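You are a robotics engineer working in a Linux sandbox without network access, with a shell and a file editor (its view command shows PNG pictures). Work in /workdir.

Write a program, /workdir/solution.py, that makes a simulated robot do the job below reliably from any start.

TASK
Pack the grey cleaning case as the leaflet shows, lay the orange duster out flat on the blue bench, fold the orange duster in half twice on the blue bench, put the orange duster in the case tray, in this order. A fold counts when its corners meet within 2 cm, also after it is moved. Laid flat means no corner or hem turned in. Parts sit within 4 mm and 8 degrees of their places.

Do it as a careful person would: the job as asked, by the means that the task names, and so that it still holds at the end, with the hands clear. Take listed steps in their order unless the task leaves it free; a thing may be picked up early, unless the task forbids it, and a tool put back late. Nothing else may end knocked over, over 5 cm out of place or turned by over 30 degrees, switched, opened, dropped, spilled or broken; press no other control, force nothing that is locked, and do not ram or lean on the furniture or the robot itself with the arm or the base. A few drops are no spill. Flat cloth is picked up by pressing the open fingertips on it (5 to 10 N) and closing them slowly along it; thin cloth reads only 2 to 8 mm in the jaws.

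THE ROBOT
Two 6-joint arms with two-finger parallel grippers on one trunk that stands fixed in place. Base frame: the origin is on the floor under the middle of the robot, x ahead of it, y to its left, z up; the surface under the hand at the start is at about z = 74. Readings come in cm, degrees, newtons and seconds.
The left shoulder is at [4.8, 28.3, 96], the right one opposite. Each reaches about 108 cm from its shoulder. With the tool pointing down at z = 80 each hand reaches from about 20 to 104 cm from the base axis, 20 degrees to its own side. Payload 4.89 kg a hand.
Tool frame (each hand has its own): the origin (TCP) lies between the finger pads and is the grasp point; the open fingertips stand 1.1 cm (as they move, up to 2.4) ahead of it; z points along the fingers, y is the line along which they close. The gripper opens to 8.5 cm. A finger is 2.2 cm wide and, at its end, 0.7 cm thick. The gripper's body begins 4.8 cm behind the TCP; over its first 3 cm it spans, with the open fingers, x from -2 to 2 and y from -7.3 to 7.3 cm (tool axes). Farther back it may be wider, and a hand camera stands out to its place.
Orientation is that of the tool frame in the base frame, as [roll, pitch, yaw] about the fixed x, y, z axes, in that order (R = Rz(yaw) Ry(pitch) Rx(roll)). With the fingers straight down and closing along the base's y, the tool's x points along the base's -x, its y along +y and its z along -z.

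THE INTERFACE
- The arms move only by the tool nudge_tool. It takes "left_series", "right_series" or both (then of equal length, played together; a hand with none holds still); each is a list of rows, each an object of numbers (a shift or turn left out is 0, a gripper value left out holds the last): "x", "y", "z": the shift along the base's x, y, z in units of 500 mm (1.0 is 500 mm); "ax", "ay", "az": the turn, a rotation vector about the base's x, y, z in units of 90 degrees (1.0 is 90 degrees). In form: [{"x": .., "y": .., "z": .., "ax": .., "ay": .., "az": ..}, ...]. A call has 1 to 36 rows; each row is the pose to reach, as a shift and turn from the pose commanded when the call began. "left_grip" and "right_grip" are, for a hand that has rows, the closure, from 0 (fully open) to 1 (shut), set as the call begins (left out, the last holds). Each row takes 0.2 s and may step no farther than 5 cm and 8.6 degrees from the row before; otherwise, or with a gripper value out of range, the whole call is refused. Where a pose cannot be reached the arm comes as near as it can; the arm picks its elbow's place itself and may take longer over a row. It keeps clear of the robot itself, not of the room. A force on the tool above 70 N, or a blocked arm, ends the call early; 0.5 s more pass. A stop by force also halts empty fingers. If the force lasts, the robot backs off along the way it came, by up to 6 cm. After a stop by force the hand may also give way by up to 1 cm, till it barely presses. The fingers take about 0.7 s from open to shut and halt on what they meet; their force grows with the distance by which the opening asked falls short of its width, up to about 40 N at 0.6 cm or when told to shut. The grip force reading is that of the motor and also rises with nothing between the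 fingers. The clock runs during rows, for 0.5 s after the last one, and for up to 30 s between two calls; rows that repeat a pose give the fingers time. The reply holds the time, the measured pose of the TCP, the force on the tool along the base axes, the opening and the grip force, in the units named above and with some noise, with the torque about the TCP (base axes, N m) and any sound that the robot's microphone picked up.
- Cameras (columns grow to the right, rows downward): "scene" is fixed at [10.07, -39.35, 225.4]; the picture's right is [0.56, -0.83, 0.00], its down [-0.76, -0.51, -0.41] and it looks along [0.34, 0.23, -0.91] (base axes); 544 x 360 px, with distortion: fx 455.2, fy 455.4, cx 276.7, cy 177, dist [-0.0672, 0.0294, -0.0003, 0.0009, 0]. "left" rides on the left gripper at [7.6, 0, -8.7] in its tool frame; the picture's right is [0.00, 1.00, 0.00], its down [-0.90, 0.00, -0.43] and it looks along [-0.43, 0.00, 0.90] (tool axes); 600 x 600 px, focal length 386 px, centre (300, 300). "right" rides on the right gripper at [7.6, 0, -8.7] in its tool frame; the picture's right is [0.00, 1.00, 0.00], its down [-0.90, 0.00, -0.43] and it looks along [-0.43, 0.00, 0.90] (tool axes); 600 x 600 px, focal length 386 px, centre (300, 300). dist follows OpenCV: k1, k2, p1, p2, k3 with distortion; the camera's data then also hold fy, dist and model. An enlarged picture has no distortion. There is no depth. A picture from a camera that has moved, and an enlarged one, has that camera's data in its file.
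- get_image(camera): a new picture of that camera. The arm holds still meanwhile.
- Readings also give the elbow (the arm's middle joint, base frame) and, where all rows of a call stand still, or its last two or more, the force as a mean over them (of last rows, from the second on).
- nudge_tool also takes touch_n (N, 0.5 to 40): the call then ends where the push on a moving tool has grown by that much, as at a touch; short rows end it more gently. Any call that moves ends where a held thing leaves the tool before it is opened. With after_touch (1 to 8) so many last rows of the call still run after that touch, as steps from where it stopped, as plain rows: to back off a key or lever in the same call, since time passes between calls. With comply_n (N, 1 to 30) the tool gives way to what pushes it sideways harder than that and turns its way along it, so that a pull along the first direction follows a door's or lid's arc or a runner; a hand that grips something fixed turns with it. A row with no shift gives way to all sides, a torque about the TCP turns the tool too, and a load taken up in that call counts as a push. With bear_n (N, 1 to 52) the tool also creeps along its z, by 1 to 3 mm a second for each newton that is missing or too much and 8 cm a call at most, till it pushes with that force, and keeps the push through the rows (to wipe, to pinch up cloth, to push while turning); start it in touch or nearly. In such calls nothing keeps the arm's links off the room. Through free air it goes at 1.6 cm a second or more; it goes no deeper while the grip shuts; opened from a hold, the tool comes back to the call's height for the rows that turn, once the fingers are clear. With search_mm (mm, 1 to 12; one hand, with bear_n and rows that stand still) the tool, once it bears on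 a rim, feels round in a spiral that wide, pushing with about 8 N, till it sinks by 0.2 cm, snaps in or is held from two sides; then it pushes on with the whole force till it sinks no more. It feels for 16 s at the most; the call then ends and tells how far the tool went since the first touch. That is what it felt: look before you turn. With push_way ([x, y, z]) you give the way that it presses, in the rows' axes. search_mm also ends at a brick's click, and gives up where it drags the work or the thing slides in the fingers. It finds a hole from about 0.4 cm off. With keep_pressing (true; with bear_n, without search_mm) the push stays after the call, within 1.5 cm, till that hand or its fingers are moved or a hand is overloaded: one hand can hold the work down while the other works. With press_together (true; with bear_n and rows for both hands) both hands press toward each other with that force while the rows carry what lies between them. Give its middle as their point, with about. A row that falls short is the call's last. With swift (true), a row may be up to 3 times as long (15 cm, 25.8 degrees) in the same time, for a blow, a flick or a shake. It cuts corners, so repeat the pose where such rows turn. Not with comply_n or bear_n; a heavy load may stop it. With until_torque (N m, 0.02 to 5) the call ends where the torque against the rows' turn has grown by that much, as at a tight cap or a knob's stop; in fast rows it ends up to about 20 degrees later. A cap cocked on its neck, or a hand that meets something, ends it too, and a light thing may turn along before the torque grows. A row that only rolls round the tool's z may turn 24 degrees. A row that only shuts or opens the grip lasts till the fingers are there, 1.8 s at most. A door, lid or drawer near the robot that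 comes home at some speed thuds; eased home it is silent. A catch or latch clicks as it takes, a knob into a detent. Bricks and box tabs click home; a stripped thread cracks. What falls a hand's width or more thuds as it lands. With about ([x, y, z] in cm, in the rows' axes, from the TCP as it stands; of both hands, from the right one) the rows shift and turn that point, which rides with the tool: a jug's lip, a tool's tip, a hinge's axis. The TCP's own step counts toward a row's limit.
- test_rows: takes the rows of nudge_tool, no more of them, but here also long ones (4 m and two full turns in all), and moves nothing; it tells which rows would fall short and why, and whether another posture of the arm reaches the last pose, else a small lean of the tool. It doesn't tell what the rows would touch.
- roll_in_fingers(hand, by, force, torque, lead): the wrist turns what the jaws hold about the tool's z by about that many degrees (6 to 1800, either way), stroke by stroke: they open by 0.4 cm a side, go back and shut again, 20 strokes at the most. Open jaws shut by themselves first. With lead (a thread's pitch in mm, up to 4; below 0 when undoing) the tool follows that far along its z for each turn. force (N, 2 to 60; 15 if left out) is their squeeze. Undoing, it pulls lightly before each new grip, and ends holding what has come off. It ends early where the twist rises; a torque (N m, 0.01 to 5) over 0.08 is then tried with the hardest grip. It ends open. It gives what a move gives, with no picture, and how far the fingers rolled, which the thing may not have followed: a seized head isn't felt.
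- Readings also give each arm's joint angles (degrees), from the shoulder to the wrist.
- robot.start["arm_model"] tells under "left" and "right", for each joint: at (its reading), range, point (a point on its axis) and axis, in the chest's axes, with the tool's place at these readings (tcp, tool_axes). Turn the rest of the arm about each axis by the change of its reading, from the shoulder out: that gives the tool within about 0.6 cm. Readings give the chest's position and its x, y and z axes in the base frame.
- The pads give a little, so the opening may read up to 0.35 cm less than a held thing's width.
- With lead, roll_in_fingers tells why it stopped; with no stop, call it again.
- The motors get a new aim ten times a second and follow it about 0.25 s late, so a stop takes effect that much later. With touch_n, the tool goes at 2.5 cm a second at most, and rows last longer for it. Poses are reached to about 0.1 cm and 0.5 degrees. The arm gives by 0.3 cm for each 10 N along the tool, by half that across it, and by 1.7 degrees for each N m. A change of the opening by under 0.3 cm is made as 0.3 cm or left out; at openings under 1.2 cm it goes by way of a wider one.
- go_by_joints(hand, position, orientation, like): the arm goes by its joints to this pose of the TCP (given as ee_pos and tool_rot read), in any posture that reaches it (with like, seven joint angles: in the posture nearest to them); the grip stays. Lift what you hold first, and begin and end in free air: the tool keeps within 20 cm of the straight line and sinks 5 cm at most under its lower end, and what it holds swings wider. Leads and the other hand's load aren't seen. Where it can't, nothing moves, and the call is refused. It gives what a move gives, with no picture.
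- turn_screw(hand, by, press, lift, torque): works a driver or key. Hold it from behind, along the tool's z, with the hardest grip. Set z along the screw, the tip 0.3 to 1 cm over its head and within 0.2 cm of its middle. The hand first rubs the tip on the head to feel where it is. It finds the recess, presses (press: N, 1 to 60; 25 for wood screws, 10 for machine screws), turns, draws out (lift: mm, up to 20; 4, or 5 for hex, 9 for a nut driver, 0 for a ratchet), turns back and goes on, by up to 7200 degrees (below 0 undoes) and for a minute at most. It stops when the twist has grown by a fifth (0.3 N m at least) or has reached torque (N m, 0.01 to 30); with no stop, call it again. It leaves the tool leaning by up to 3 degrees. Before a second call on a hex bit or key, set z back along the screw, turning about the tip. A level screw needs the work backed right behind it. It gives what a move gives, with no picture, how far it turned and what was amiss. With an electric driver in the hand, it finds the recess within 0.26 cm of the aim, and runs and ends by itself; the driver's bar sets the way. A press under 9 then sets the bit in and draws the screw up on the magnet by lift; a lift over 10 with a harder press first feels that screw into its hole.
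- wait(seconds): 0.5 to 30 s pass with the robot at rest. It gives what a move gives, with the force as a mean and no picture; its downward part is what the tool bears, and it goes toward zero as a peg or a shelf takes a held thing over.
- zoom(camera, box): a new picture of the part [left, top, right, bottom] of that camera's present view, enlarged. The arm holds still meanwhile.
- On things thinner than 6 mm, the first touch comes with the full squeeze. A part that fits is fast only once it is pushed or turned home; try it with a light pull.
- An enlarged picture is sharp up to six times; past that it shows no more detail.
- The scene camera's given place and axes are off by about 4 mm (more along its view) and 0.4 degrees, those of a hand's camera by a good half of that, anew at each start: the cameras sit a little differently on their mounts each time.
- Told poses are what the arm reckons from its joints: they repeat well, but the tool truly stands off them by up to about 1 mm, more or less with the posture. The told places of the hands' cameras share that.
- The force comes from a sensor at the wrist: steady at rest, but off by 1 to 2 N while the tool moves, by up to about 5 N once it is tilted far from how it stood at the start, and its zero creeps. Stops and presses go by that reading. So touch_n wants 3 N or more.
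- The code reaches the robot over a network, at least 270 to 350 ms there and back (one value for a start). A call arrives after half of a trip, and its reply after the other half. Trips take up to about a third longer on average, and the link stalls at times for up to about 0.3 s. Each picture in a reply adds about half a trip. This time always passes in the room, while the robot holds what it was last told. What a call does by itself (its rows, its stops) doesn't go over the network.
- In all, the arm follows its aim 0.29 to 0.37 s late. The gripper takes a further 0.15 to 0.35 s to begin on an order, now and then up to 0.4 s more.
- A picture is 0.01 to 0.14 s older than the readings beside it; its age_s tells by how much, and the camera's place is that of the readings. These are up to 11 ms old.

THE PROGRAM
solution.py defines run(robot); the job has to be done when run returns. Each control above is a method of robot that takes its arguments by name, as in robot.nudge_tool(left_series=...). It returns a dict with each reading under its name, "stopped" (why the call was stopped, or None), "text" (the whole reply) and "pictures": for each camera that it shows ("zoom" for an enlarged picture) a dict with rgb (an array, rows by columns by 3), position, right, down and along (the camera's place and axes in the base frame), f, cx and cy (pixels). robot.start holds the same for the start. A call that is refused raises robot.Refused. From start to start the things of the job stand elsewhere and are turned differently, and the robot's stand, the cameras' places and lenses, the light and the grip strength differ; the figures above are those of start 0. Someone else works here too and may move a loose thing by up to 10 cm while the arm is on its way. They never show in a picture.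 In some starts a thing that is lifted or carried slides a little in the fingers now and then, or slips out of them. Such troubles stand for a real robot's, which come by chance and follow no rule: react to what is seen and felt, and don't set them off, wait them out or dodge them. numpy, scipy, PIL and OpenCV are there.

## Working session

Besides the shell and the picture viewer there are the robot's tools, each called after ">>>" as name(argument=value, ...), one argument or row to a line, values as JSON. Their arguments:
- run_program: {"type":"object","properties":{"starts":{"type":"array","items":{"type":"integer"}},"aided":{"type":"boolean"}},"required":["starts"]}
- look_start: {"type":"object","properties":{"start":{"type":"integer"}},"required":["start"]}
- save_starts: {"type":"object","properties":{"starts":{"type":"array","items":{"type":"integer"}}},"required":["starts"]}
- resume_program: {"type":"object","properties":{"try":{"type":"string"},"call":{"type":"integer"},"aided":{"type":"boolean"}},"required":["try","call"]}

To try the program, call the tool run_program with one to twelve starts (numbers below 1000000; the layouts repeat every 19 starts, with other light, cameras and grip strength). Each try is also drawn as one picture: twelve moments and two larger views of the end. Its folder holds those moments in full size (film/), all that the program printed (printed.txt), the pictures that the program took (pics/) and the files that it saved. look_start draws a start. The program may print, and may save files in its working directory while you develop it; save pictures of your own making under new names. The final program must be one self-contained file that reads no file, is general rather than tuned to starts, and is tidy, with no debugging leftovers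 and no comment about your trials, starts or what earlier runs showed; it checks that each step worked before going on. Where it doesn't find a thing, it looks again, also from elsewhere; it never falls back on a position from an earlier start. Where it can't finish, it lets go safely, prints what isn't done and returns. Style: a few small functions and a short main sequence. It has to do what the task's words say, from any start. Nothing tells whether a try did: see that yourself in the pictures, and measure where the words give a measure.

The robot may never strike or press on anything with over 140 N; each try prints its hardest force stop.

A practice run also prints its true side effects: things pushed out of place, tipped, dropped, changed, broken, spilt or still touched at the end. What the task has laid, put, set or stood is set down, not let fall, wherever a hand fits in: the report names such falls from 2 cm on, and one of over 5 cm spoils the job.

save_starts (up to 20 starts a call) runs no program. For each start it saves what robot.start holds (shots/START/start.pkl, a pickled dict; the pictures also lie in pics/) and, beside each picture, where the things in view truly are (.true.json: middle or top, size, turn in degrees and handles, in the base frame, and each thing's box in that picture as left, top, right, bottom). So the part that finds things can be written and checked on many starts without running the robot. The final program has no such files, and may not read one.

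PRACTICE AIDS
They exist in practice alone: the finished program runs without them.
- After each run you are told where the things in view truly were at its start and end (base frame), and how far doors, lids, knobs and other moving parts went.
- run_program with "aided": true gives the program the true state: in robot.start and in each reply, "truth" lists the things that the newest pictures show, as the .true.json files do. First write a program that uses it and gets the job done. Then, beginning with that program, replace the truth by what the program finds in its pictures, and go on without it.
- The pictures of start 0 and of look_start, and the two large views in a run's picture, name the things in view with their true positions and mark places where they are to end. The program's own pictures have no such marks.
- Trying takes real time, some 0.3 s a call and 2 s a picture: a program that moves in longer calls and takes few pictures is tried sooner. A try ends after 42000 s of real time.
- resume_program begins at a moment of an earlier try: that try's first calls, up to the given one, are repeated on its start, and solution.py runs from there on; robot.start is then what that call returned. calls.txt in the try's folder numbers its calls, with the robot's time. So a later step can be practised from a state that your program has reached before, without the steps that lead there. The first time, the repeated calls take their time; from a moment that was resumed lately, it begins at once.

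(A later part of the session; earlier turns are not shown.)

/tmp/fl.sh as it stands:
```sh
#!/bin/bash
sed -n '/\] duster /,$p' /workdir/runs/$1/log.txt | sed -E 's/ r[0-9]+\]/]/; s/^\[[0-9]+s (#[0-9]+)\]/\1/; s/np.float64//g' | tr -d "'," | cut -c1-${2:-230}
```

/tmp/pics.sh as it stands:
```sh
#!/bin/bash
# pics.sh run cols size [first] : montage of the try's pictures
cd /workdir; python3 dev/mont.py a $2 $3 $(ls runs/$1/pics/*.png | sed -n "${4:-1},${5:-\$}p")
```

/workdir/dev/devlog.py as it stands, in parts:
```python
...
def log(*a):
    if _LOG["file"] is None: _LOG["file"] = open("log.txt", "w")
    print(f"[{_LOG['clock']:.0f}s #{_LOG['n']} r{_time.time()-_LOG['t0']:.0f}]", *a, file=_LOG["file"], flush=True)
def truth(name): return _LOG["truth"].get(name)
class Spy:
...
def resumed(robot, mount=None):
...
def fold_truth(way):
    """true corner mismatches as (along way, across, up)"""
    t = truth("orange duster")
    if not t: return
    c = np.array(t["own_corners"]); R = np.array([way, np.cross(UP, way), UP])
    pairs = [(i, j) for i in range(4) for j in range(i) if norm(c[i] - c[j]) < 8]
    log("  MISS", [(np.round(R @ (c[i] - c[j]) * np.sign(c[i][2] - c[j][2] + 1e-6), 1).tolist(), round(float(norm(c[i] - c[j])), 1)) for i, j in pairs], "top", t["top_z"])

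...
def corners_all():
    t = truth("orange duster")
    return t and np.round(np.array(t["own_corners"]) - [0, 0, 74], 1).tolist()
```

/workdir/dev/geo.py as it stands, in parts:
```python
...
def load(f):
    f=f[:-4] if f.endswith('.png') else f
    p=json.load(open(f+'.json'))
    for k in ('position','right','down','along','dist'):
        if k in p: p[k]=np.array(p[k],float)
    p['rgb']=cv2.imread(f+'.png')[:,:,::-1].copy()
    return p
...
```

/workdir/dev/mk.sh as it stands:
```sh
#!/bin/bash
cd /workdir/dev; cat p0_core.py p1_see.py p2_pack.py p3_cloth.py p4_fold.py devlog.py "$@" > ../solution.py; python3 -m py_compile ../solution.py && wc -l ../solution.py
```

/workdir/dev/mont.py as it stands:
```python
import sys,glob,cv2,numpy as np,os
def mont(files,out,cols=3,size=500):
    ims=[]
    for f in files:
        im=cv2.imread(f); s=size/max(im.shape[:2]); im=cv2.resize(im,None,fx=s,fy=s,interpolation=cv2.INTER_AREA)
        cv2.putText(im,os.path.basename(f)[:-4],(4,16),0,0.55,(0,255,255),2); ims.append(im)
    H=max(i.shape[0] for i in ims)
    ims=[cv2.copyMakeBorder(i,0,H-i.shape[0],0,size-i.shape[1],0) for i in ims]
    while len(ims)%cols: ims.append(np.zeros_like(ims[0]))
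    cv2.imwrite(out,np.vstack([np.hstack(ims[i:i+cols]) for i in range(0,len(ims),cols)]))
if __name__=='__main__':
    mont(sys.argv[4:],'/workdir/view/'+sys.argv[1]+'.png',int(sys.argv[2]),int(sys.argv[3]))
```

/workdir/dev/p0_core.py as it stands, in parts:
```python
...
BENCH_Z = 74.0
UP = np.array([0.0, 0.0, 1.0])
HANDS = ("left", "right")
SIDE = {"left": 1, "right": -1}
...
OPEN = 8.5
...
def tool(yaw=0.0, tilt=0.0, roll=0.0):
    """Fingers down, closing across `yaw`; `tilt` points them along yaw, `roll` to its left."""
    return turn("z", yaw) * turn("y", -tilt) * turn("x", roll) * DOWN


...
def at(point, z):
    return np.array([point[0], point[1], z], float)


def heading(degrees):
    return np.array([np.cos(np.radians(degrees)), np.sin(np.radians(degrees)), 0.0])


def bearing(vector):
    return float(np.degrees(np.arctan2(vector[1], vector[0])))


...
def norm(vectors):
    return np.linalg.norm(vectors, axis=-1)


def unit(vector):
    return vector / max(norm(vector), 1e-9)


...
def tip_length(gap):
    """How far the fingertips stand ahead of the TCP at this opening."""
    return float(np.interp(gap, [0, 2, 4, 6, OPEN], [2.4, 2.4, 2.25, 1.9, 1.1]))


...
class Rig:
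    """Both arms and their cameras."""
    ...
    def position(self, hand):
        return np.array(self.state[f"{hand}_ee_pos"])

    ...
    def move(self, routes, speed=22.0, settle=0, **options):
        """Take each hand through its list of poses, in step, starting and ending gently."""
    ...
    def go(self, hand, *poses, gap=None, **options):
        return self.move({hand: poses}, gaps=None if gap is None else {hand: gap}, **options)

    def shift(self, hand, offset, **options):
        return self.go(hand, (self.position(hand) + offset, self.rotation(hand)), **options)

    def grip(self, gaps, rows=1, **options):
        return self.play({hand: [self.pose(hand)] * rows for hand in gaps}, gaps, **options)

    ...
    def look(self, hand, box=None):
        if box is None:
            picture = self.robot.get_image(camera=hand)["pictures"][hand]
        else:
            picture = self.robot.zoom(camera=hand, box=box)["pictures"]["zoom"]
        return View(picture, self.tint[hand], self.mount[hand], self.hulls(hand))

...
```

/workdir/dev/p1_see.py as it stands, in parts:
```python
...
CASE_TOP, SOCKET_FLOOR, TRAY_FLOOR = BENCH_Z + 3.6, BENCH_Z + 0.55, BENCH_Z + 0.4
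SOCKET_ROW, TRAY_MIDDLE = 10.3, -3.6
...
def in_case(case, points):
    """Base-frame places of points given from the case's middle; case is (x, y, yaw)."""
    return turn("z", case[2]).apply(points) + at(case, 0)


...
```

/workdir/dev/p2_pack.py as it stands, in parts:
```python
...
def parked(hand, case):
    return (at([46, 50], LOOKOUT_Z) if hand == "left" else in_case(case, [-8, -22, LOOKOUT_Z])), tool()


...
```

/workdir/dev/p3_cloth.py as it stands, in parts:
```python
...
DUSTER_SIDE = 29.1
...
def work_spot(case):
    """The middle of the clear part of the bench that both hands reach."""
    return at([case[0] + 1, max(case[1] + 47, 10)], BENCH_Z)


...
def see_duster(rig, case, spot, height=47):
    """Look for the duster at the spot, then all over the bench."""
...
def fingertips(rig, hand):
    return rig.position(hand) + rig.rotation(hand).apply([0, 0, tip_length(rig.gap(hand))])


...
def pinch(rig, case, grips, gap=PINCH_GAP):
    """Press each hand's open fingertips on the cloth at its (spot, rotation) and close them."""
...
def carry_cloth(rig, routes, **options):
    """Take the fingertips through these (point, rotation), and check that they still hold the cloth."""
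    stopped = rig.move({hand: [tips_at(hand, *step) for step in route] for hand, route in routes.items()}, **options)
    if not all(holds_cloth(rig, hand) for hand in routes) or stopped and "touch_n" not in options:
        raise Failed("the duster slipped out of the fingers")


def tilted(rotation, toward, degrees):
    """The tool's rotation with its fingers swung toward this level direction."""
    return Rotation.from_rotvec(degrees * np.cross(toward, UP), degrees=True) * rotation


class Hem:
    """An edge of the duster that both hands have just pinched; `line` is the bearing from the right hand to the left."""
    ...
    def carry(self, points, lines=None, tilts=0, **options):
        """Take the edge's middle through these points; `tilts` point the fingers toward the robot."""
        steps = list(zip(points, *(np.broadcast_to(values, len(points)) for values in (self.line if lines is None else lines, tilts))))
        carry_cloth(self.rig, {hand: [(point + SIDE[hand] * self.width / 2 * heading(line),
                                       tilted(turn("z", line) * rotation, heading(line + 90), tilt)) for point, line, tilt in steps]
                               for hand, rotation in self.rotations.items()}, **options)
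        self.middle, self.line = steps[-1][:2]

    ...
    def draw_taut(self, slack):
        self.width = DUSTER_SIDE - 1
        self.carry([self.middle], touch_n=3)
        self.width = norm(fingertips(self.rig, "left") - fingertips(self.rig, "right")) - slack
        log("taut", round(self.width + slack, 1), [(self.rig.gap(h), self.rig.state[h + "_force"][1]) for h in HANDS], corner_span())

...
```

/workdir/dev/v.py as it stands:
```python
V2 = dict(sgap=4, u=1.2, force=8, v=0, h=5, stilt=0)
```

View /workdir/view/a.png

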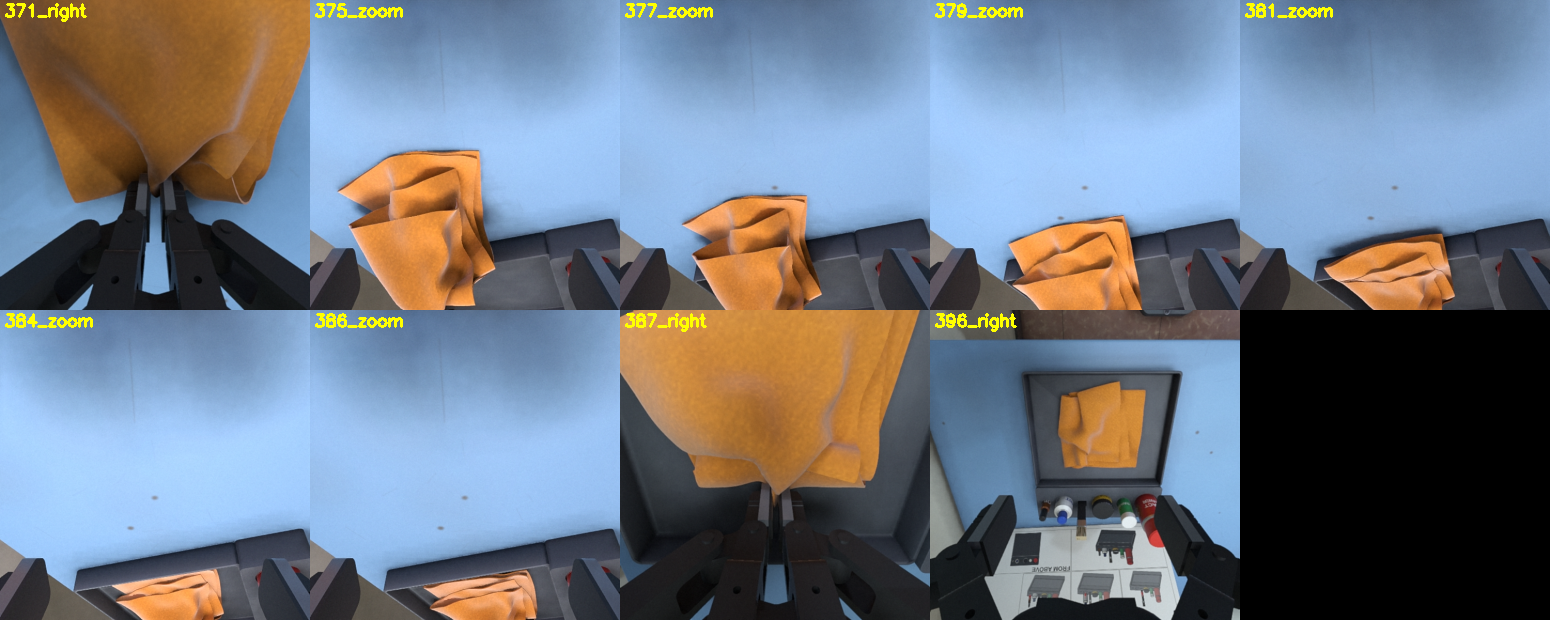

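```bash
cd /workdir/dev; cp p4_fold.py old_along2.txt; cat > p4_fold.py <<'E'


# ---------------------------------------------------------------- folding

OPT = dict(force=8, lean=10, side=1.8, gap=4.0, gap2=6.5, tilt=40, open=2.5, end1=4, end2=-1.2, ty=0, depth=2.6, stilt=40, slope=3.5)


def side_middles(duster, toward):
    """The middles of the side that faces this way and of the opposite one."""
    middles = (duster.corners + np.roll(duster.corners, -1, axis=0)) / 2
    return np.roll(middles, -np.argmax(middles @ toward), axis=0)[::2]


def lay_down(rig, hands):
    rig.grip(dict.fromkeys(hands, OPT["open"]), rows=2)
    rig.move({hand: [(rig.position(hand) + rig.rotation(hand).apply([0, 0, -4]) + lift * UP, rig.rotation(hand)) for lift in (0, 8)] for hand in hands})


def fold(rig, case, duster, toward, end):
    """Lift the duster by its middle line, the left hand's end this way, and lay both halves down together."""
    ends = side_middles(duster, toward)
    across, hang = unit(ends[0] - ends[1]), DUSTER_SIDE / 2 - 1.5
    wide = norm(ends[0] - ends[1]) > 0.75 * DUSTER_SIDE
    pinch(rig, case, {hand: (end - OPT["side"] * SIDE[hand] * across, tool(bearing(-SIDE[hand] * across), 0 if wide else OPT['lean']))
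                      for hand, end in zip(HANDS, ends)}, OPT["gap"] if wide else OPT["gap2"])
    hem = Hem(rig)
    hem.carry([at(hem.middle, BENCH_Z + hang + 3)], speed=14)
    if wide:
        hem.draw_taut(0.4)
    start = end + [27, 0, hang + 2]
    hem.carry([(hem.middle + start) / 2, start], 90, settle=1)
    rig.look("left"); fold_truth(heading(180)); log([rig.gap(h) for h in HANDS])
    hem.carry([end + [16, 0, hang + 2 - OPT["slope"]], end + [4, 0, 2.5], end + [0, 0, 1.0]], tilts=[-OPT["tilt"] / 2, -OPT["tilt"], -OPT["tilt"]], speed=12, settle=1)
    rig.look("left"); fold_truth(heading(180)); log([np.round(fingertips(rig, h), 1) for h in HANDS])
    lay_down(rig, HANDS)


def take_crease(rig, case, crease, inward):
    """Take a crease that stands out over the bench's edge by its faces, lifting it with the lower finger."""
    rotation = tilted(tool(bearing(inward) + 90), inward, OPT["stilt"])
    closing = np.cross(rotation.apply(UP), np.cross(UP, inward))
    closing *= np.sign(closing[2])

    def pose(forward, height, gap):
        lower_tip = at(crease + (OPT["depth"] + forward) * inward, BENCH_Z + height)
        return lower_tip + gap / 2 * closing - rotation.apply([0, 0, tip_length(gap)]), rotation

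    rig.move({"right": [pose(-6, 12, OPEN), pose(-6, -4.2, OPEN), pose(-1.6, -4.2, OPEN)], "left": [parked("left", case)] * 3}, gaps={"right": OPEN}, settle=1)
    rig.look("right"); log(np.round(rig.position("right") - pose(-1.6, -4.2, OPEN)[0], 2), corners_all())
    rig.go("right", pose(-0.4, -0.4, OPEN), speed=6, settle=1)
    rig.look("right")
    for gap in (6, 4, 2.2):
        rig.go("right", pose(-0.3, 0, gap), gap=gap, settle=2)
    rig.look("right")
    rig.go("right", pose(0, 0.4, 0.5), gap=0, settle=3)
    rig.look("right"); log("clamped", rig.gap("right"), rig.state["right_gripper_force"], corners_all())
    if rig.state["right_gripper_force"] < 20:
        rig.grip({"right": rig.gap("right") + 0.35})
        rig.grip({"right": 0})


def stow(rig, case, duster):
    """Take the folded duster by its last crease and draw it over the tray's left wall into the tray."""
    far, near = side_middles(duster, heading(0))
    inward = unit(far - near)
    offsets = duster.outline - near
    crease = near + np.min(offsets[(abs(np.cross(offsets, inward)[:, 2]) < 1) & (abs(offsets @ inward) < 4)] @ inward) * inward
    log("crease", np.round(near, 1), np.round(crease, 1))
    take_crease(rig, case, crease, inward)
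    spot, start = fingertips(rig, "right"), tool(bearing(inward) + 90)
    way, hang = heading(case[2] - 90), DUSTER_SIDE / 2 - 2
    end = in_case(case, [TRAY_MIDDLE, 7 - hang, TRAY_FLOOR])
    before = in_case(case, [TRAY_MIDDLE, 15.5, CASE_TOP + 3])
    route = [(spot + (hang + 2) * UP + 0.6 * hang * inward, start), (before + hang * UP, tool(case[2]))]
    carry_cloth(rig, {"right": route}, speed=14, settle=1)
    rig.look("right"); fold_truth(heading(90)); log(rig.gap("right"))
    lean = tool(case[2])
    carry_cloth(rig, {"right": [(before, lean), (at(end - 4 * way, CASE_TOP + 1), lean), (end + 1.2 * UP, lean)]}, speed=10, settle=1)
    rig.look("right"); fold_truth(heading(90))
    rig.grip({"right": 5}, rows=2)
    rig.shift("right", 10 * UP)
E
cat > x3.py <<'E'

def run(robot):
    rig = resumed(robot, [0.08, -0.011, -0.168, 0.229, 0.14, 0.066]); case = np.array([58.33, -33.54, 0])
    OPT.update(V)
    edge = at([40.8, 0], BENCH_Z)
    duster = see_duster(rig, case, work_spot(case))
    fold(rig, case, duster, heading(90), edge + [OPT["end1"], 10, 0])
    duster = see_duster(rig, case, edge + [10, 10, 0], 38); fold_truth(heading(180))
    fold(rig, case, duster, heading(180), edge + [OPT["end2"], 0, 0])
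    duster = see_duster(rig, case, edge + [8, 0, 0], 28); fold_truth(heading(180))
    stow(rig, case, duster)
    duster = see_duster(rig, case, in_case(case, [TRAY_MIDDLE, 0, TRAY_FLOOR]), 28); fold_truth(heading(90))
E
echo 'V = dict()' > v.py; ./mk.sh x3.py v.py
```

```text
1466 ../solution.py
```

>>> resume_program(
  try="008_start3",
  call=267,
  aided=true,
)

```text
start 3: the program ran to its end; ended at 816 s after 56 calls; force stops 0; side effects: none; picture: runs/041_start3/film.png
truly, at the start (base frame, cm): contact cleaner can middle [49.1, 33.6, 80.2], turned -89.0 degrees; swab tube middle [44.9, 0.9, 78.4], turned 133.0 degrees; polish jar middle [57.0, 7.4, 76.7], turned 74.0 degrees; dusting brush middle [56.8, 24.8, 74.8], turned -117.0 degrees; spirit bottle middle [50.3, 40.6, 78.1], turned 8.0 degrees; dial oil vial middle [51.6, 16.1, 77.9], turned -91.0 degrees; orange duster middle [69.6, 23.5, 76.1], its own corners [[65.3, 21.3, 74.1], [71.4, 15.5, 74.1], [63.8, 23.5, 74.7], [72.0, 34.8, 74.1]], 23% lying open; blue bench top [74.8, -3.5, 74.0], turned -90.0 degrees; case tray top [54.7, -34.0, 74.4], turned -90.0 degrees; grey cleaning case middle [58.3, -34.0, 75.8], turned -90.0 degrees; leaflet middle [87.1, -39.0, 87.3], turned -87.0 degrees
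truly, at the end (base frame, cm): contact cleaner can middle [68.6, -24.0, 80.8], turned 57.0 degrees; swab tube middle [68.5, -28.4, 79.0], turned 123.0 degrees; polish jar middle [68.6, -32.8, 77.4], turned 76.0 degrees; dusting brush middle [68.6, -36.9, 80.7], turned -90.0 degrees; spirit bottle middle [68.6, -40.5, 78.7], turned 8.0 degrees; dial oil vial middle [68.6, -44.1, 78.5], turned 79.0 degrees; orange duster middle [55.2, -35.0, 74.9], its own corners [[49.2, -26.7, 75.3], [50.5, -28.6, 76.5], [47.8, -29.2, 74.5], [48.4, -28.2, 74.5]], 26% lying open; blue bench top [74.8, -3.5, 74.0], turned -90.0 degrees; case tray top [54.7, -33.6, 74.4], turned -90.0 degrees; grey cleaning case middle [58.3, -33.6, 75.8], turned -90.0 degrees; leaflet middle [87.1, -39.0, 87.3], turned -87.0 degrees
```

```bash
cd /workdir; R=$(ls runs | tail -1); /tmp/fl.sh $R; /tmp/pics.sh $R 6 260 3
```

```text
#4 duster 838 sides [28.2 27.9 28.  28.5] [40.2 39.4] (open 0.98 z [0.1 1.4 0.5 0.3] 1.4)
#10 pinched {left: ([57.8 24.9] 0.24 19.4 True) right: ([57.6 0.3] 0.24 31.1 True)}
#12 taut 25.4 [(0.24 -1.1) (0.24 2.5)] 27.5
#14   MISS [([-2.7 -1.5 1.2] 3.3) ([1.5 0.5 0.2] 1.6)] top 90.4
#14 [0.24 0.24]
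#16   MISS [([0.6 -1.2 0.9] 1.6) ([-0.2 -0.4 0.6] 0.7)] top 76.1
#16 [array([44.8 22.5 75.1]) array([44.8 -2.5 75. ])]
#22 duster 431 sides [14.3 29.9 13.9 29.3] [33.  32.5] (open 0.52 z [1.0 1.9 0.7 0.1] 1.9)
#22   MISS [([0.6 -1.2 0.9] 1.6) ([-0.2 -0.3 0.6] 0.7)] top 75.9
#26 pinched {left: ([45.6 9.7] 0.39 31.0 False) right: ([56.1 9.8] 0.39 30.6 False)}
#29   MISS [([1.7 -0.6 3.0] 3.5) ([-3.7 1.8 1.7] 4.5) ([5.4 -2.4 1.3] 6.1) ([-2.7 1.2 1.4] 3.3) ([4.4 -1.8 1.6] 5.0) ([-1.0 0.6 0.3] 1.2)] top 91.8
#29 [0.36 0.36]
#31   MISS [([4.0 -0.9 0.0] 4.1) ([1.2 1.5 0.6] 2.0) ([-2.8 2.4 0.6] 3.7) ([1.0 1.1 0.0] 1.5) ([-3.0 2.0 0.0] 3.6) ([0.2 0.4 0.6] 0.7)] top 77.2
#31 [array([39.6  5.1 75.1]) array([39.6 -5.1 75.1])]
#37 duster 228 sides [15.2 14.3 14.5 14.6] [21.  20.4] (open 0.26 z [0.1 0.1 0.7 0.1] 1.7)
#37   MISS [([4.0 -0.8 0.0] 4.1) ([1.3 1.5 0.6] 2.1) ([-2.7 2.3 0.6] 3.6) ([1.0 1.1 0.0] 1.5) ([-3.0 1.9 0.0] 3.6) ([0.3 0.4 0.6] 0.8)] top 75.7
#37 crease [37.1 -0.3 74.2] [37.  -0.3 74.2]
#39 [ 0.05 -0.04 -0.08] [[52.7 -5.8 0.1] [48.7 -5.0 0.1] [51.4 -7.3 0.7] [51.7 -6.9 0.1]]
#47 clamped 0.36 31.0 [[52.8 -5.8 0.1] [48.8 -5.0 0.1] [51.6 -7.3 0.7] [51.8 -6.9 0.1]]
#49   MISS [([0.8 -1.9 2.6] 3.3) ([-4.5 1.5 1.3] 4.9) ([5.3 -3.4 1.3] 6.4) ([-3.6 0.9 0.8] 3.8) ([4.4 -2.8 1.8] 5.5) ([-0.9 0.6 0.5] 1.2)] top 95.7
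#49 0.33
#51   MISS [([-1.8 -1.3 1.1] 2.5) ([2.5 -1.4 0.8] 3.0) ([0.7 -2.7 1.9] 3.4) ([1.5 -0.8 0.8] 1.9) ([-0.3 -2.1 1.9] 2.8) ([1.0 -0.6 0.0] 1.2)] top 78.5
#56 duster 240 sides [15.8 14.9 15.  14.8] [21.2 21.5] (open 0.26 z [1.3 2.5 0.5 0.5] 2.5)
#56   MISS [([-1.9 -1.3 1.2] 2.6) ([2.5 -1.4 0.8] 3.0) ([0.6 -2.7 2.0] 3.4) ([1.5 -0.8 0.8] 1.9) ([-0.4 -2.1 2.0] 2.9) ([1.0 -0.6 0.0] 1.2)] top 76.5
```

View /workdir/view/a.png

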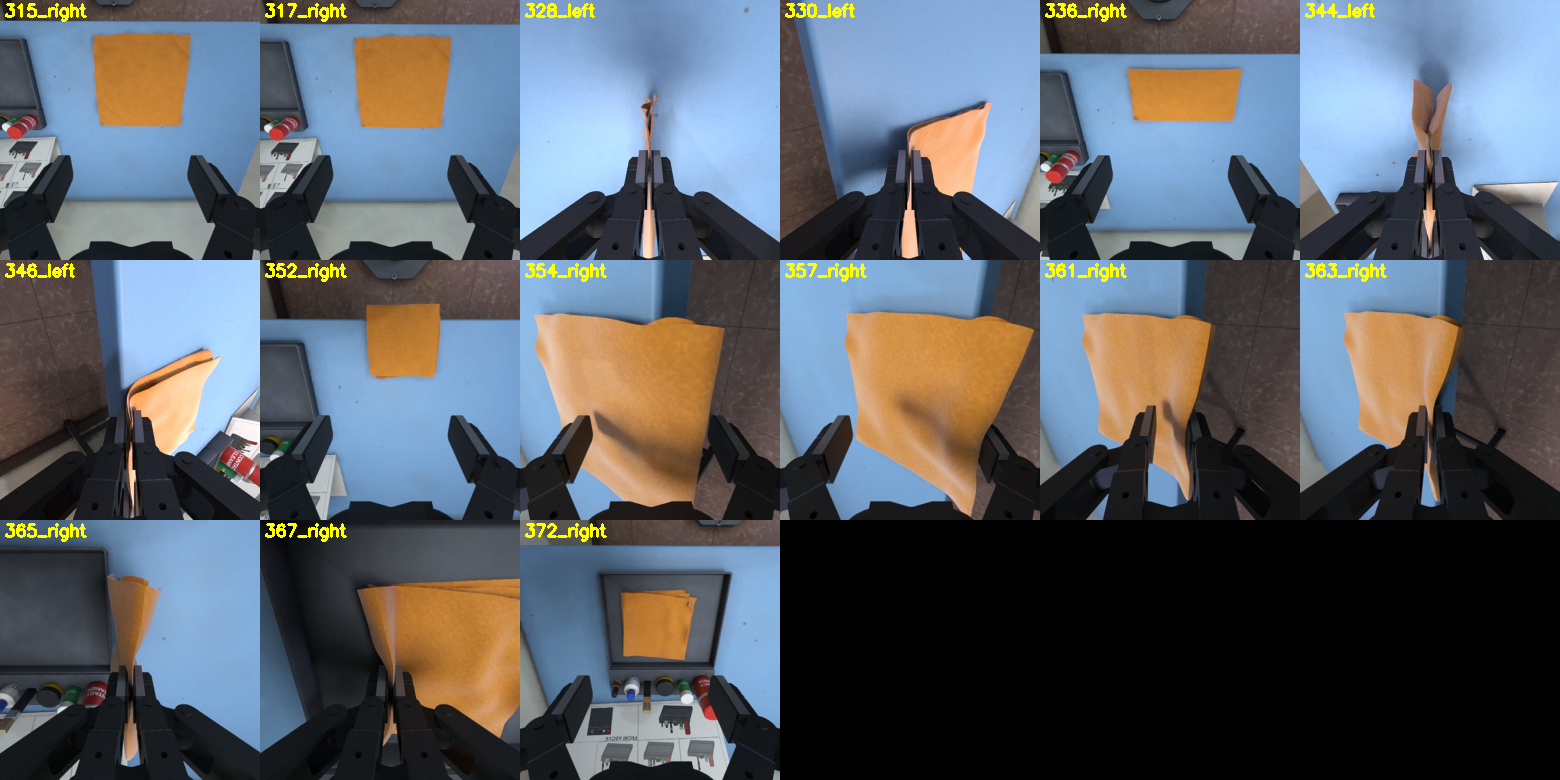

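```bash
cd /workdir/runs; python3 - <<'E'
import json,glob,numpy as np
for d in sorted(glob.glob('007_*'))+['008_start3']:
    rows=[]
    last=None
    try: f=open(d+'/truth.jsonl')
    except Exception as e: print(d,'none'); continue
    for l in f:
        n,t=json.loads(l)
        for o in t:
            if o['name']=='orange duster' and o['top_z']<79 and o['lies_open']>0.7:
                z=tuple(round(c[2]-74,1) for c in o['own_corners'])
                if z!=last: rows.append((o['lies_open'],z))
                last=z
    print(d,rows[-4:])
E
grep -h -o '"name": "orange duster"[^}]*' 008_start3/truth.jsonl | tail -1
```

```text
007_start0 [(0.73, (0.1, 0.1, 0.5, 0.1)), (0.73, (0.1, 0.3, 0.5, 0.1)), (0.73, (0.0, 0.3, 0.5, 0.1))]
007_start1 [(0.74, (0.1, 1.4, 0.3, 3.0)), (0.76, (0.1, 1.3, 0.3, 2.9)), (0.77, (0.0, 1.3, 0.3, 2.9)), (0.74, (0.0, 1.4, 0.3, 3.0))]
007_start10 []
007_start11 [(0.93, (0.3, 0.5, 0.0, 0.1)), (0.84, (0.4, 0.1, 0.6, 0.5)), (0.86, (0.4, 0.1, 0.5, 0.7)), (0.88, (0.6, 0.1, 0.5, 0.8))]
007_start13 [(0.74, (0.1, 0.1, 0.1, 0.0)), (0.71, (0.4, 0.1, 0.1, 0.2)), (0.71, (0.4, 0.1, 0.1, 0.6)), (0.72, (0.5, 0.1, 0.1, 0.6))]
007_start15 [(0.71, (0.4, 0.1, 0.1, 0.1)), (0.71, (0.0, 0.1, 0.1, 0.1)), (0.73, (0.1, 0.1, 2.6, 0.1))]
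007_start3 [(0.95, (0.1, 1.0, 0.4, 0.1)), (0.95, (0.1, 1.0, 0.1, 0.1)), (0.95, (0.1, 1.0, 0.3, 0.1)), (0.95, (0.1, 1.0, 0.4, 0.1))]
007_start4 [(0.71, (0.0, 0.1, 0.1, 0.0)), (0.9, (0.2, 0.9, 0.7, 0.1)), (0.91, (0.6, 0.9, 0.7, 0.1)), (0.93, (0.1, 0.9, 0.7, 0.1))]
007_start5 []
007_start6 [(0.91, (0.1, 0.0, 0.1, 0.1)), (0.94, (0.1, 0.1, 0.1, 0.2)), (0.94, (0.4, 0.1, 0.1, 0.2)), (0.94, (0.4, 0.4, 0.1, 0.2))]
007_start8 [(0.71, (0.6, 0.2, 0.4, 0.1)), (0.71, (0.6, 0.2, 0.1, 0.1)), (0.73, (0.6, 0.1, 0.7, 1.5)), (0.76, (0.6, 0.1, 0.1, 1.5))]
007_start9 []
008_start3 [(0.96, (0.3, 0.1, 0.1, 0.3)), (0.97, (0.3, 0.9, 0.4, 0.3)), (0.97, (0.0, 0.9, 0.4, 0.1)), (0.94, (0.0, 1.1, 0.3, 0.1))]
"name": "orange duster", "centre": [57.2, 28.7, 75.7], "corners": [[47.1, 29.0, 75.6], [62.6, 18.9, 74.2], [73.5, 24.6, 74.2], [51.9, 38.3, 74.8]], "top_z": 78.9, "own_corners": [[52.0, 23.4, 76.0], [53.8, 31.1, 74.1], [58.9, 31.9, 74.2], [73.5, 24.6, 74.2]], "lies_open": 0.37
```

```bash
cd /workdir/runs; grep -A22 -E "^#(24|26|27) " 034_start3/texts.txt | grep -E "^#|right_(ee|tool|joint|elbow|force)|stopp" | cut -c1-420; python3 - <<'E'
import pickle,glob
s=pickle.load(open(glob.glob('/workdir/shots/3/start.pkl')[0],'rb'))
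m=s['arm_model']['right']
print(m if not isinstance(m,dict) else {k:v for k,v in m.items()})
E
```

```text
#24 clock: 832.6
right_ee_pos: [55.75, -37.45, 77.84]
right_tool_rot: [145.0, -0.1, -179.9]
right_force: [0.6, 1.5, -0.3]
right_joint angles: [-26.0, 26.4, 0.0, 122.2, 131.3, 59.0, -30.8]
right_elbow: [23.29, -49.59, 134.11]
#25 taken
#26 clock: 835.2
right_ee_pos: [55.75, -37.45, 77.84]
right_tool_rot: [145.0, -0.1, -179.9]
right_force: [1.1, 1.3, -1.2]
right_joint angles: [-26.0, 26.4, 0.0, 122.2, 131.4, 59.0, -30.8]
right_elbow: [23.29, -49.59, 134.11]
#27 clock: 836.6
right_ee_pos: [55.75, -39.29, 81.07]
right_tool_rot: [145.0, 0.0, 179.9]
right_force: [1.1, 0.6, -1.4]
right_joint angles: [-27.9, 22.2, 0.0, 120.8, 124.9, 59.5, -32.8]
right_elbow: [20.47, -48.88, 135.28]
stopped in row 3 (right hand): the arm was blocked; the commanded pose is now the measured one
{'at': [6.22, 15.03, 0.0, 80.75, 95.73, 90.04, 6.27], 'range': [[-170.0, 170.0], [-95.0, 112.0], [0.0, 0.0], [2.0, 164.0], [-66.0, 273.0], [-170.0, 170.0], [-175.0, 175.0]], 'point': [[6.0, -42.0, 0.0], [4.5, -28.28, 0.0], [4.5, -28.28, 0.0], [16.88, -40.11, 41.05], [55.65, -35.88, 37.09], [54.28, -23.26, 37.09], [64.21, -22.18, 27.08]], 'axis': [[0.0, 0.0, 1.0], [-0.1084, 0.9941, 0.0], [0.0, 0.0, 0.0], [-0.1084, 0.9941, 0.0], [0.1084, -0.9941, 0.0], [-0.9941, -0.1084, 0.0009], [-0.0008, -0.0009, -1.0]], 'slides': [False, False, False, False, False, False, False], 'tcp': [64.2, -22.19, 12.88], 'tool_axes': [[-1.0, 0.0008, 0.0008], [0.0008, 1.0, -0.0009], [-0.0008, -0.0009, -1.0]]}
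```

```bash
cd /workdir; ls shots/3/pics 2>/dev/null; python3 dev/mont.py a 3 520 $(for s in 3 9 15; do ls shots/$s/pics/*scene.png; done)
```

```text
000_left.json
000_left.png
000_left.true.json
000_right.json
000_right.png
000_right.true.json
000_scene.json
000_scene.png
000_scene.true.json
```

View /workdir/view/a.png

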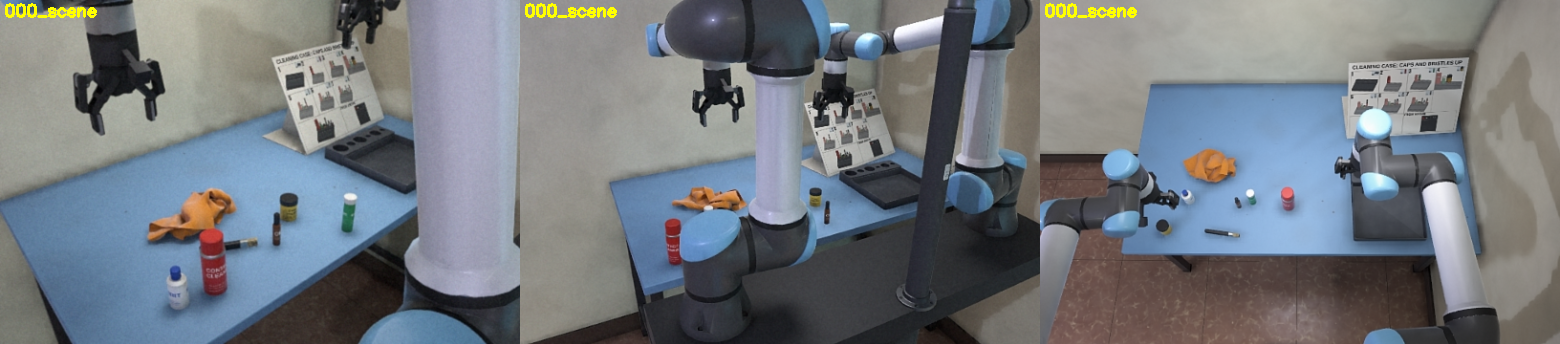

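```bash
cd /workdir/dev; cat > x8.py <<'E'

def rows_for(rig, hand, poses):
    position, rotation = rig.pose(hand)
    return [dict(zip(("x", "y", "z", "ax", "ay", "az"), map(float, [*(p - position) / 50, *(r * rotation.inv()).as_rotvec(degrees=True) / 90]))) for p, r in poses]

def run(robot):
    rig = Rig(Spy(robot))
    def tip(point, rotation, gap=0): return np.array(point) - rotation.apply([0, 0, tip_length(gap)]), rotation
    for edge, y in ((30.8, 0), (30.8, -5), (35.8, 8), (35.8, 0)):
        for tilt in (30, 40, 50):
            out = []
            for yaw in (90, -90):
                rotation = tilted(tool(yaw), heading(0), tilt); closing = np.array([np.cos(np.radians(tilt)), 0, np.sin(np.radians(tilt))])
                poses = [tip(np.array([edge + dx, y, 74 + dz]) + 4.25 * closing, rotation, 8.5) for dx, dz in ((0, 25), (-7, 12), (-7, -4.2), (-2.8, -4.2), (-1.5, 0))]
                t = rig.robot.test_rows(right_series=rows_for(rig, "right", poses))["text"]
                out.append(t[:170].replace("\n", " "))
            series = {}
            for hand in HANDS:
                rotation = tilted(tool(-90 * SIDE[hand], 10), heading(0), tilt)
                series[hand + "_series"] = rows_for(rig, hand, [tip([edge + dx, y + 5 * SIDE[hand], 74 + dz], rotation) for dx, dz in ((15, 15), (-1, 1), (-4, 4), (-4, 12))])
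            out.append(rig.robot.test_rows(**series)["text"][:260].replace("\n", " "))
            log(edge, y, tilt, *out)
E
./mk.sh x8.py
```

```text
1475 ../solution.py
```

>>> run_program(
  starts=[9],
  aided=true,
)

```text
start 9: the program ran to its end; ended at 13 s after 36 calls; force stops 0; side effects: none; picture: runs/042_start9/film.png
truly, at the start (base frame, cm): contact cleaner can middle [37.2, 42.9, 80.2], turned -151.0 degrees; swab tube middle [47.3, 30.1, 78.4], turned 97.0 degrees; polish jar middle [48.7, -7.9, 76.7], turned -124.0 degrees; dusting brush middle [36.9, 19.3, 74.8], turned -76.0 degrees; spirit bottle middle [40.2, 3.6, 78.1], turned 159.0 degrees; dial oil vial middle [36.3, -4.8, 77.9], turned -75.0 degrees; orange duster middle [63.4, 23.4, 75.8], its own corners [[58.1, 24.2, 74.1], [58.5, 13.0, 74.3], [62.9, 25.0, 76.2], [71.5, 34.2, 74.2]], 26% lying open; blue bench top [64.8, -8.5, 74.0], turned -90.0 degrees; case tray top [44.7, -39.0, 74.4], turned -90.0 degrees; grey cleaning case middle [48.3, -39.0, 75.8], turned -90.0 degrees; leaflet middle [79.0, -42.1, 87.3], turned -78.0 degrees
truly, at the end (base frame, cm): contact cleaner can middle [37.2, 42.9, 80.2], turned -151.0 degrees; swab tube middle [47.3, 30.1, 78.4], turned 97.0 degrees; polish jar middle [48.7, -7.9, 76.7], turned -124.0 degrees; dusting brush middle [36.9, 19.3, 74.8], turned -76.0 degrees; spirit bottle middle [40.2, 3.6, 78.1], turned 159.0 degrees; dial oil vial middle [36.3, -4.8, 77.9], turned -75.0 degrees; orange duster middle [63.4, 23.4, 75.8], its own corners [[58.1, 24.2, 74.1], [58.5, 13.0, 74.3], [62.9, 25.0, 76.2], [71.5, 34.2, 74.2]], 26% lying open; blue bench top [64.8, -8.5, 74.0], turned -90.0 degrees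; case tray top [44.7, -39.0, 74.4], turned -90.0 degrees; grey cleaning case middle [48.3, -39.0, 75.8], turned -90.0 degrees; leaflet middle [79.0, -42.1, 87.3], turned -78.0 degrees
```

```bash
cd /workdir; R=$(ls runs | tail -1); cut -c1-520 runs/$R/log.txt | sed -E 's/^\[[^]]*\] //; s/every row is reached[^.]*\.?/OK/g'
```

```text
30.8 0 30 every row is in reach every row is in reach every row is in reach
30.8 0 40 right hand would fall short: row 3 (row 3: the arm would meet the robot's body; short by 5.6 cm and 0.0 degrees; another posture of the arm reaches the last pose) right hand would fall short: row 3 (row 3: the arm would meet the robot's body; short by 5.6 cm and 0.0 degrees; another posture of the arm reaches the last pose) left hand would fall short: row 3 (row 3: the arm would meet the robot's body; short by 1.9 cm and 0.0 degrees; another posture of the arm reaches the last pose) right hand 
30.8 0 50 right hand would fall short: row 3, 4 (row 3: the arm would meet the robot's body; short by 7.7 cm and 0.0 degrees; another posture of the arm reaches the last pose) right hand would fall short: row 3, 4 (row 3: the arm would meet the robot's body; short by 7.7 cm and 0.0 degrees; another posture of the arm reaches the last pose) left hand would fall short: row 2, 3, 4 (row 2: the arm would meet the robot's body; short by 2.4 cm and 0.0 degrees; another posture of the arm reaches the last pose)
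30.8 -5 30 every row is in reach every row is in reach every row is in reach
30.8 -5 40 right hand would fall short: row 3 (row 3: the arm would meet the robot's body; short by 5.6 cm and 0.0 degrees; another posture of the arm reaches the last pose) right hand would fall short: row 3 (row 3: the arm would meet the robot's body; short by 5.6 cm and 0.0 degrees; another posture of the arm reaches the last pose) left hand would fall short: row 3 (row 3: the arm would meet the robot's body; short by 1.9 cm and 0.0 degrees; another posture of the arm reaches the last pose) right han
30.8 -5 50 right hand would fall short: row 3, 4 (row 3: the arm would meet the robot's body; short by 7.7 cm and 0.0 degrees; another posture of the arm reaches the last pose) right hand would fall short: row 3, 4 (row 3: the arm would meet the robot's body; short by 7.7 cm and 0.0 degrees; another posture of the arm reaches the last pose) left hand would fall short: row 2, 3, 4 (row 2: the arm would meet the robot's body; short by 1.6 cm and 0.0 degrees; another posture of the arm reaches the last pos
35.8 8 30 every row is in reach every row is in reach every row is in reach
35.8 8 40 every row is in reach every row is in reach left hand would fall short: row 4 (row 4: the arm would meet the robot's body; short by 6.3 cm and 0.0 degrees; no clear posture reaches the last pose from here; it does with the tool turned by [2.0, 15.0, -2.0] degrees about the base axes)
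35.8 8 50 right hand would fall short: row 4 (row 4: the arm would meet the robot's body; short by 4.2 cm and 0.0 degrees; another posture of the arm reaches the last pose) right hand would fall short: row 4 (row 4: the arm would meet the robot's body; short by 4.2 cm and 0.0 degrees; another posture of the arm reaches the last pose) left hand would fall short: row 2, 3, 4 (row 2: the arm would meet the robot's body; short by 3.1 cm and 0.0 degrees; no clear posture reaches the last pose from here; it d
35.8 0 30 every row is in reach every row is in reach every row is in reach
35.8 0 40 every row is in reach every row is in reach every row is in reach
35.8 0 50 right hand would fall short: row 3, 4 (row 3: the arm would meet the robot's body; short by 1.5 cm and 0.0 degrees; another posture of the arm reaches the last pose) right hand would fall short: row 3, 4 (row 3: the arm would meet the robot's body; short by 1.5 cm and 0.0 degrees; another posture of the arm reaches the last pose) left hand would fall short: row 2 (row 2: the arm would meet the robot's body; short by 2.1 cm and 0.0 degrees; another posture of the arm reaches the last pose) righ
```

```bash
cd /workdir; python3 - <<'E'
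import json,glob
for d in sorted(glob.glob('shots/*'),key=lambda d:int(d.split('/')[1])):
    t={}
    for f in glob.glob(d+'/pics/*.true.json'):
        j=json.load(open(f)); j=j if isinstance(j,list) else j.get('things',j)
        for o in j: t[o['name']]=o
    b,c,l=t.get('blue bench'),t.get('grey cleaning case'),t.get('leaflet')
    g=lambda o:o and (o.get('top') or o.get('centre'))
    print(d[6:], g(b), b and b.get('turn',b.get('yaw_deg',[v for k,v in b.items() if 'turn' in k or 'yaw' in k])), g(c), g(l), [v for k,v in (l or {}).items() if 'turn' in k or 'yaw' in k])
E
```

```text
0 [69.8, -13.5, 74.0] [-90.0] [53.3, -44.0, 75.8] [87.8, -42.9, 87.3] [-101.0]
1 [69.8, 1.5, 74.0] [-90.0] [53.3, -29.0, 75.8] [86.7, -23.3, 87.3] [-72.0]
2 [69.8, 1.5, 74.0] [-90.0] [53.3, -29.0, 75.8] [85.0, -32.8, 87.3] [-89.0]
3 [74.8, -3.5, 74.0] [-90.0] [58.3, -34.0, 75.8] [87.1, -39.0, 87.3] [-87.0]
4 [69.8, 1.5, 74.0] [-90.0] [53.3, -29.0, 75.8] [79.4, -28.3, 87.3] [-91.0]
5 [79.8, 1.5, 74.0] [-90.0] [63.3, -29.0, 75.8] [92.7, -29.9, 87.3] [-95.0]
6 [84.8, -3.5, 74.0] [-90.0] [68.3, -34.0, 75.8] None []
7 [74.8, -3.5, 74.0] [-90.0] [58.3, -34.0, 75.8] [88.5, -29.1, 87.3] [-94.0]
8 [84.8, -8.5, 74.0] [-90.0] None None []
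9 [64.8, -8.5, 74.0] [-90.0] [48.3, -39.0, 75.8] [79.0, -42.1, 87.3] [-78.0]
10 [79.8, 1.5, 74.0] [-90.0] [63.3, -29.0, 75.8] [92.5, -30.9, 87.3] [-100.0]
11 [79.8, -13.5, 74.0] [-90.0] [63.3, -44.0, 75.8] [94.7, -38.6, 87.3] [-78.0]
12 [74.8, -8.5, 74.0] [-90.0] [58.3, -39.0, 75.8] None []
13 [74.8, -8.5, 74.0] [-90.0] [58.3, -39.0, 75.8] None []
14 [79.8, 1.5, 74.0] [-90.0] [63.3, -29.0, 75.8] None []
15 [84.8, -8.5, 74.0] [-90.0] [68.3, -39.0, 75.8] None []
16 [69.8, 1.5, 74.0] [-90.0] [53.3, -29.0, 75.8] [82.8, -28.5, 87.3] [-92.0]
17 [69.8, -3.5, 74.0] [-90.0] [53.3, -34.0, 75.8] [89.5, -29.0, 87.3] [-79.0]
18 [69.8, -8.5, 74.0] [-90.0] [53.3, -39.0, 75.8] [84.7, -38.5, 87.3] [-87.0]
```

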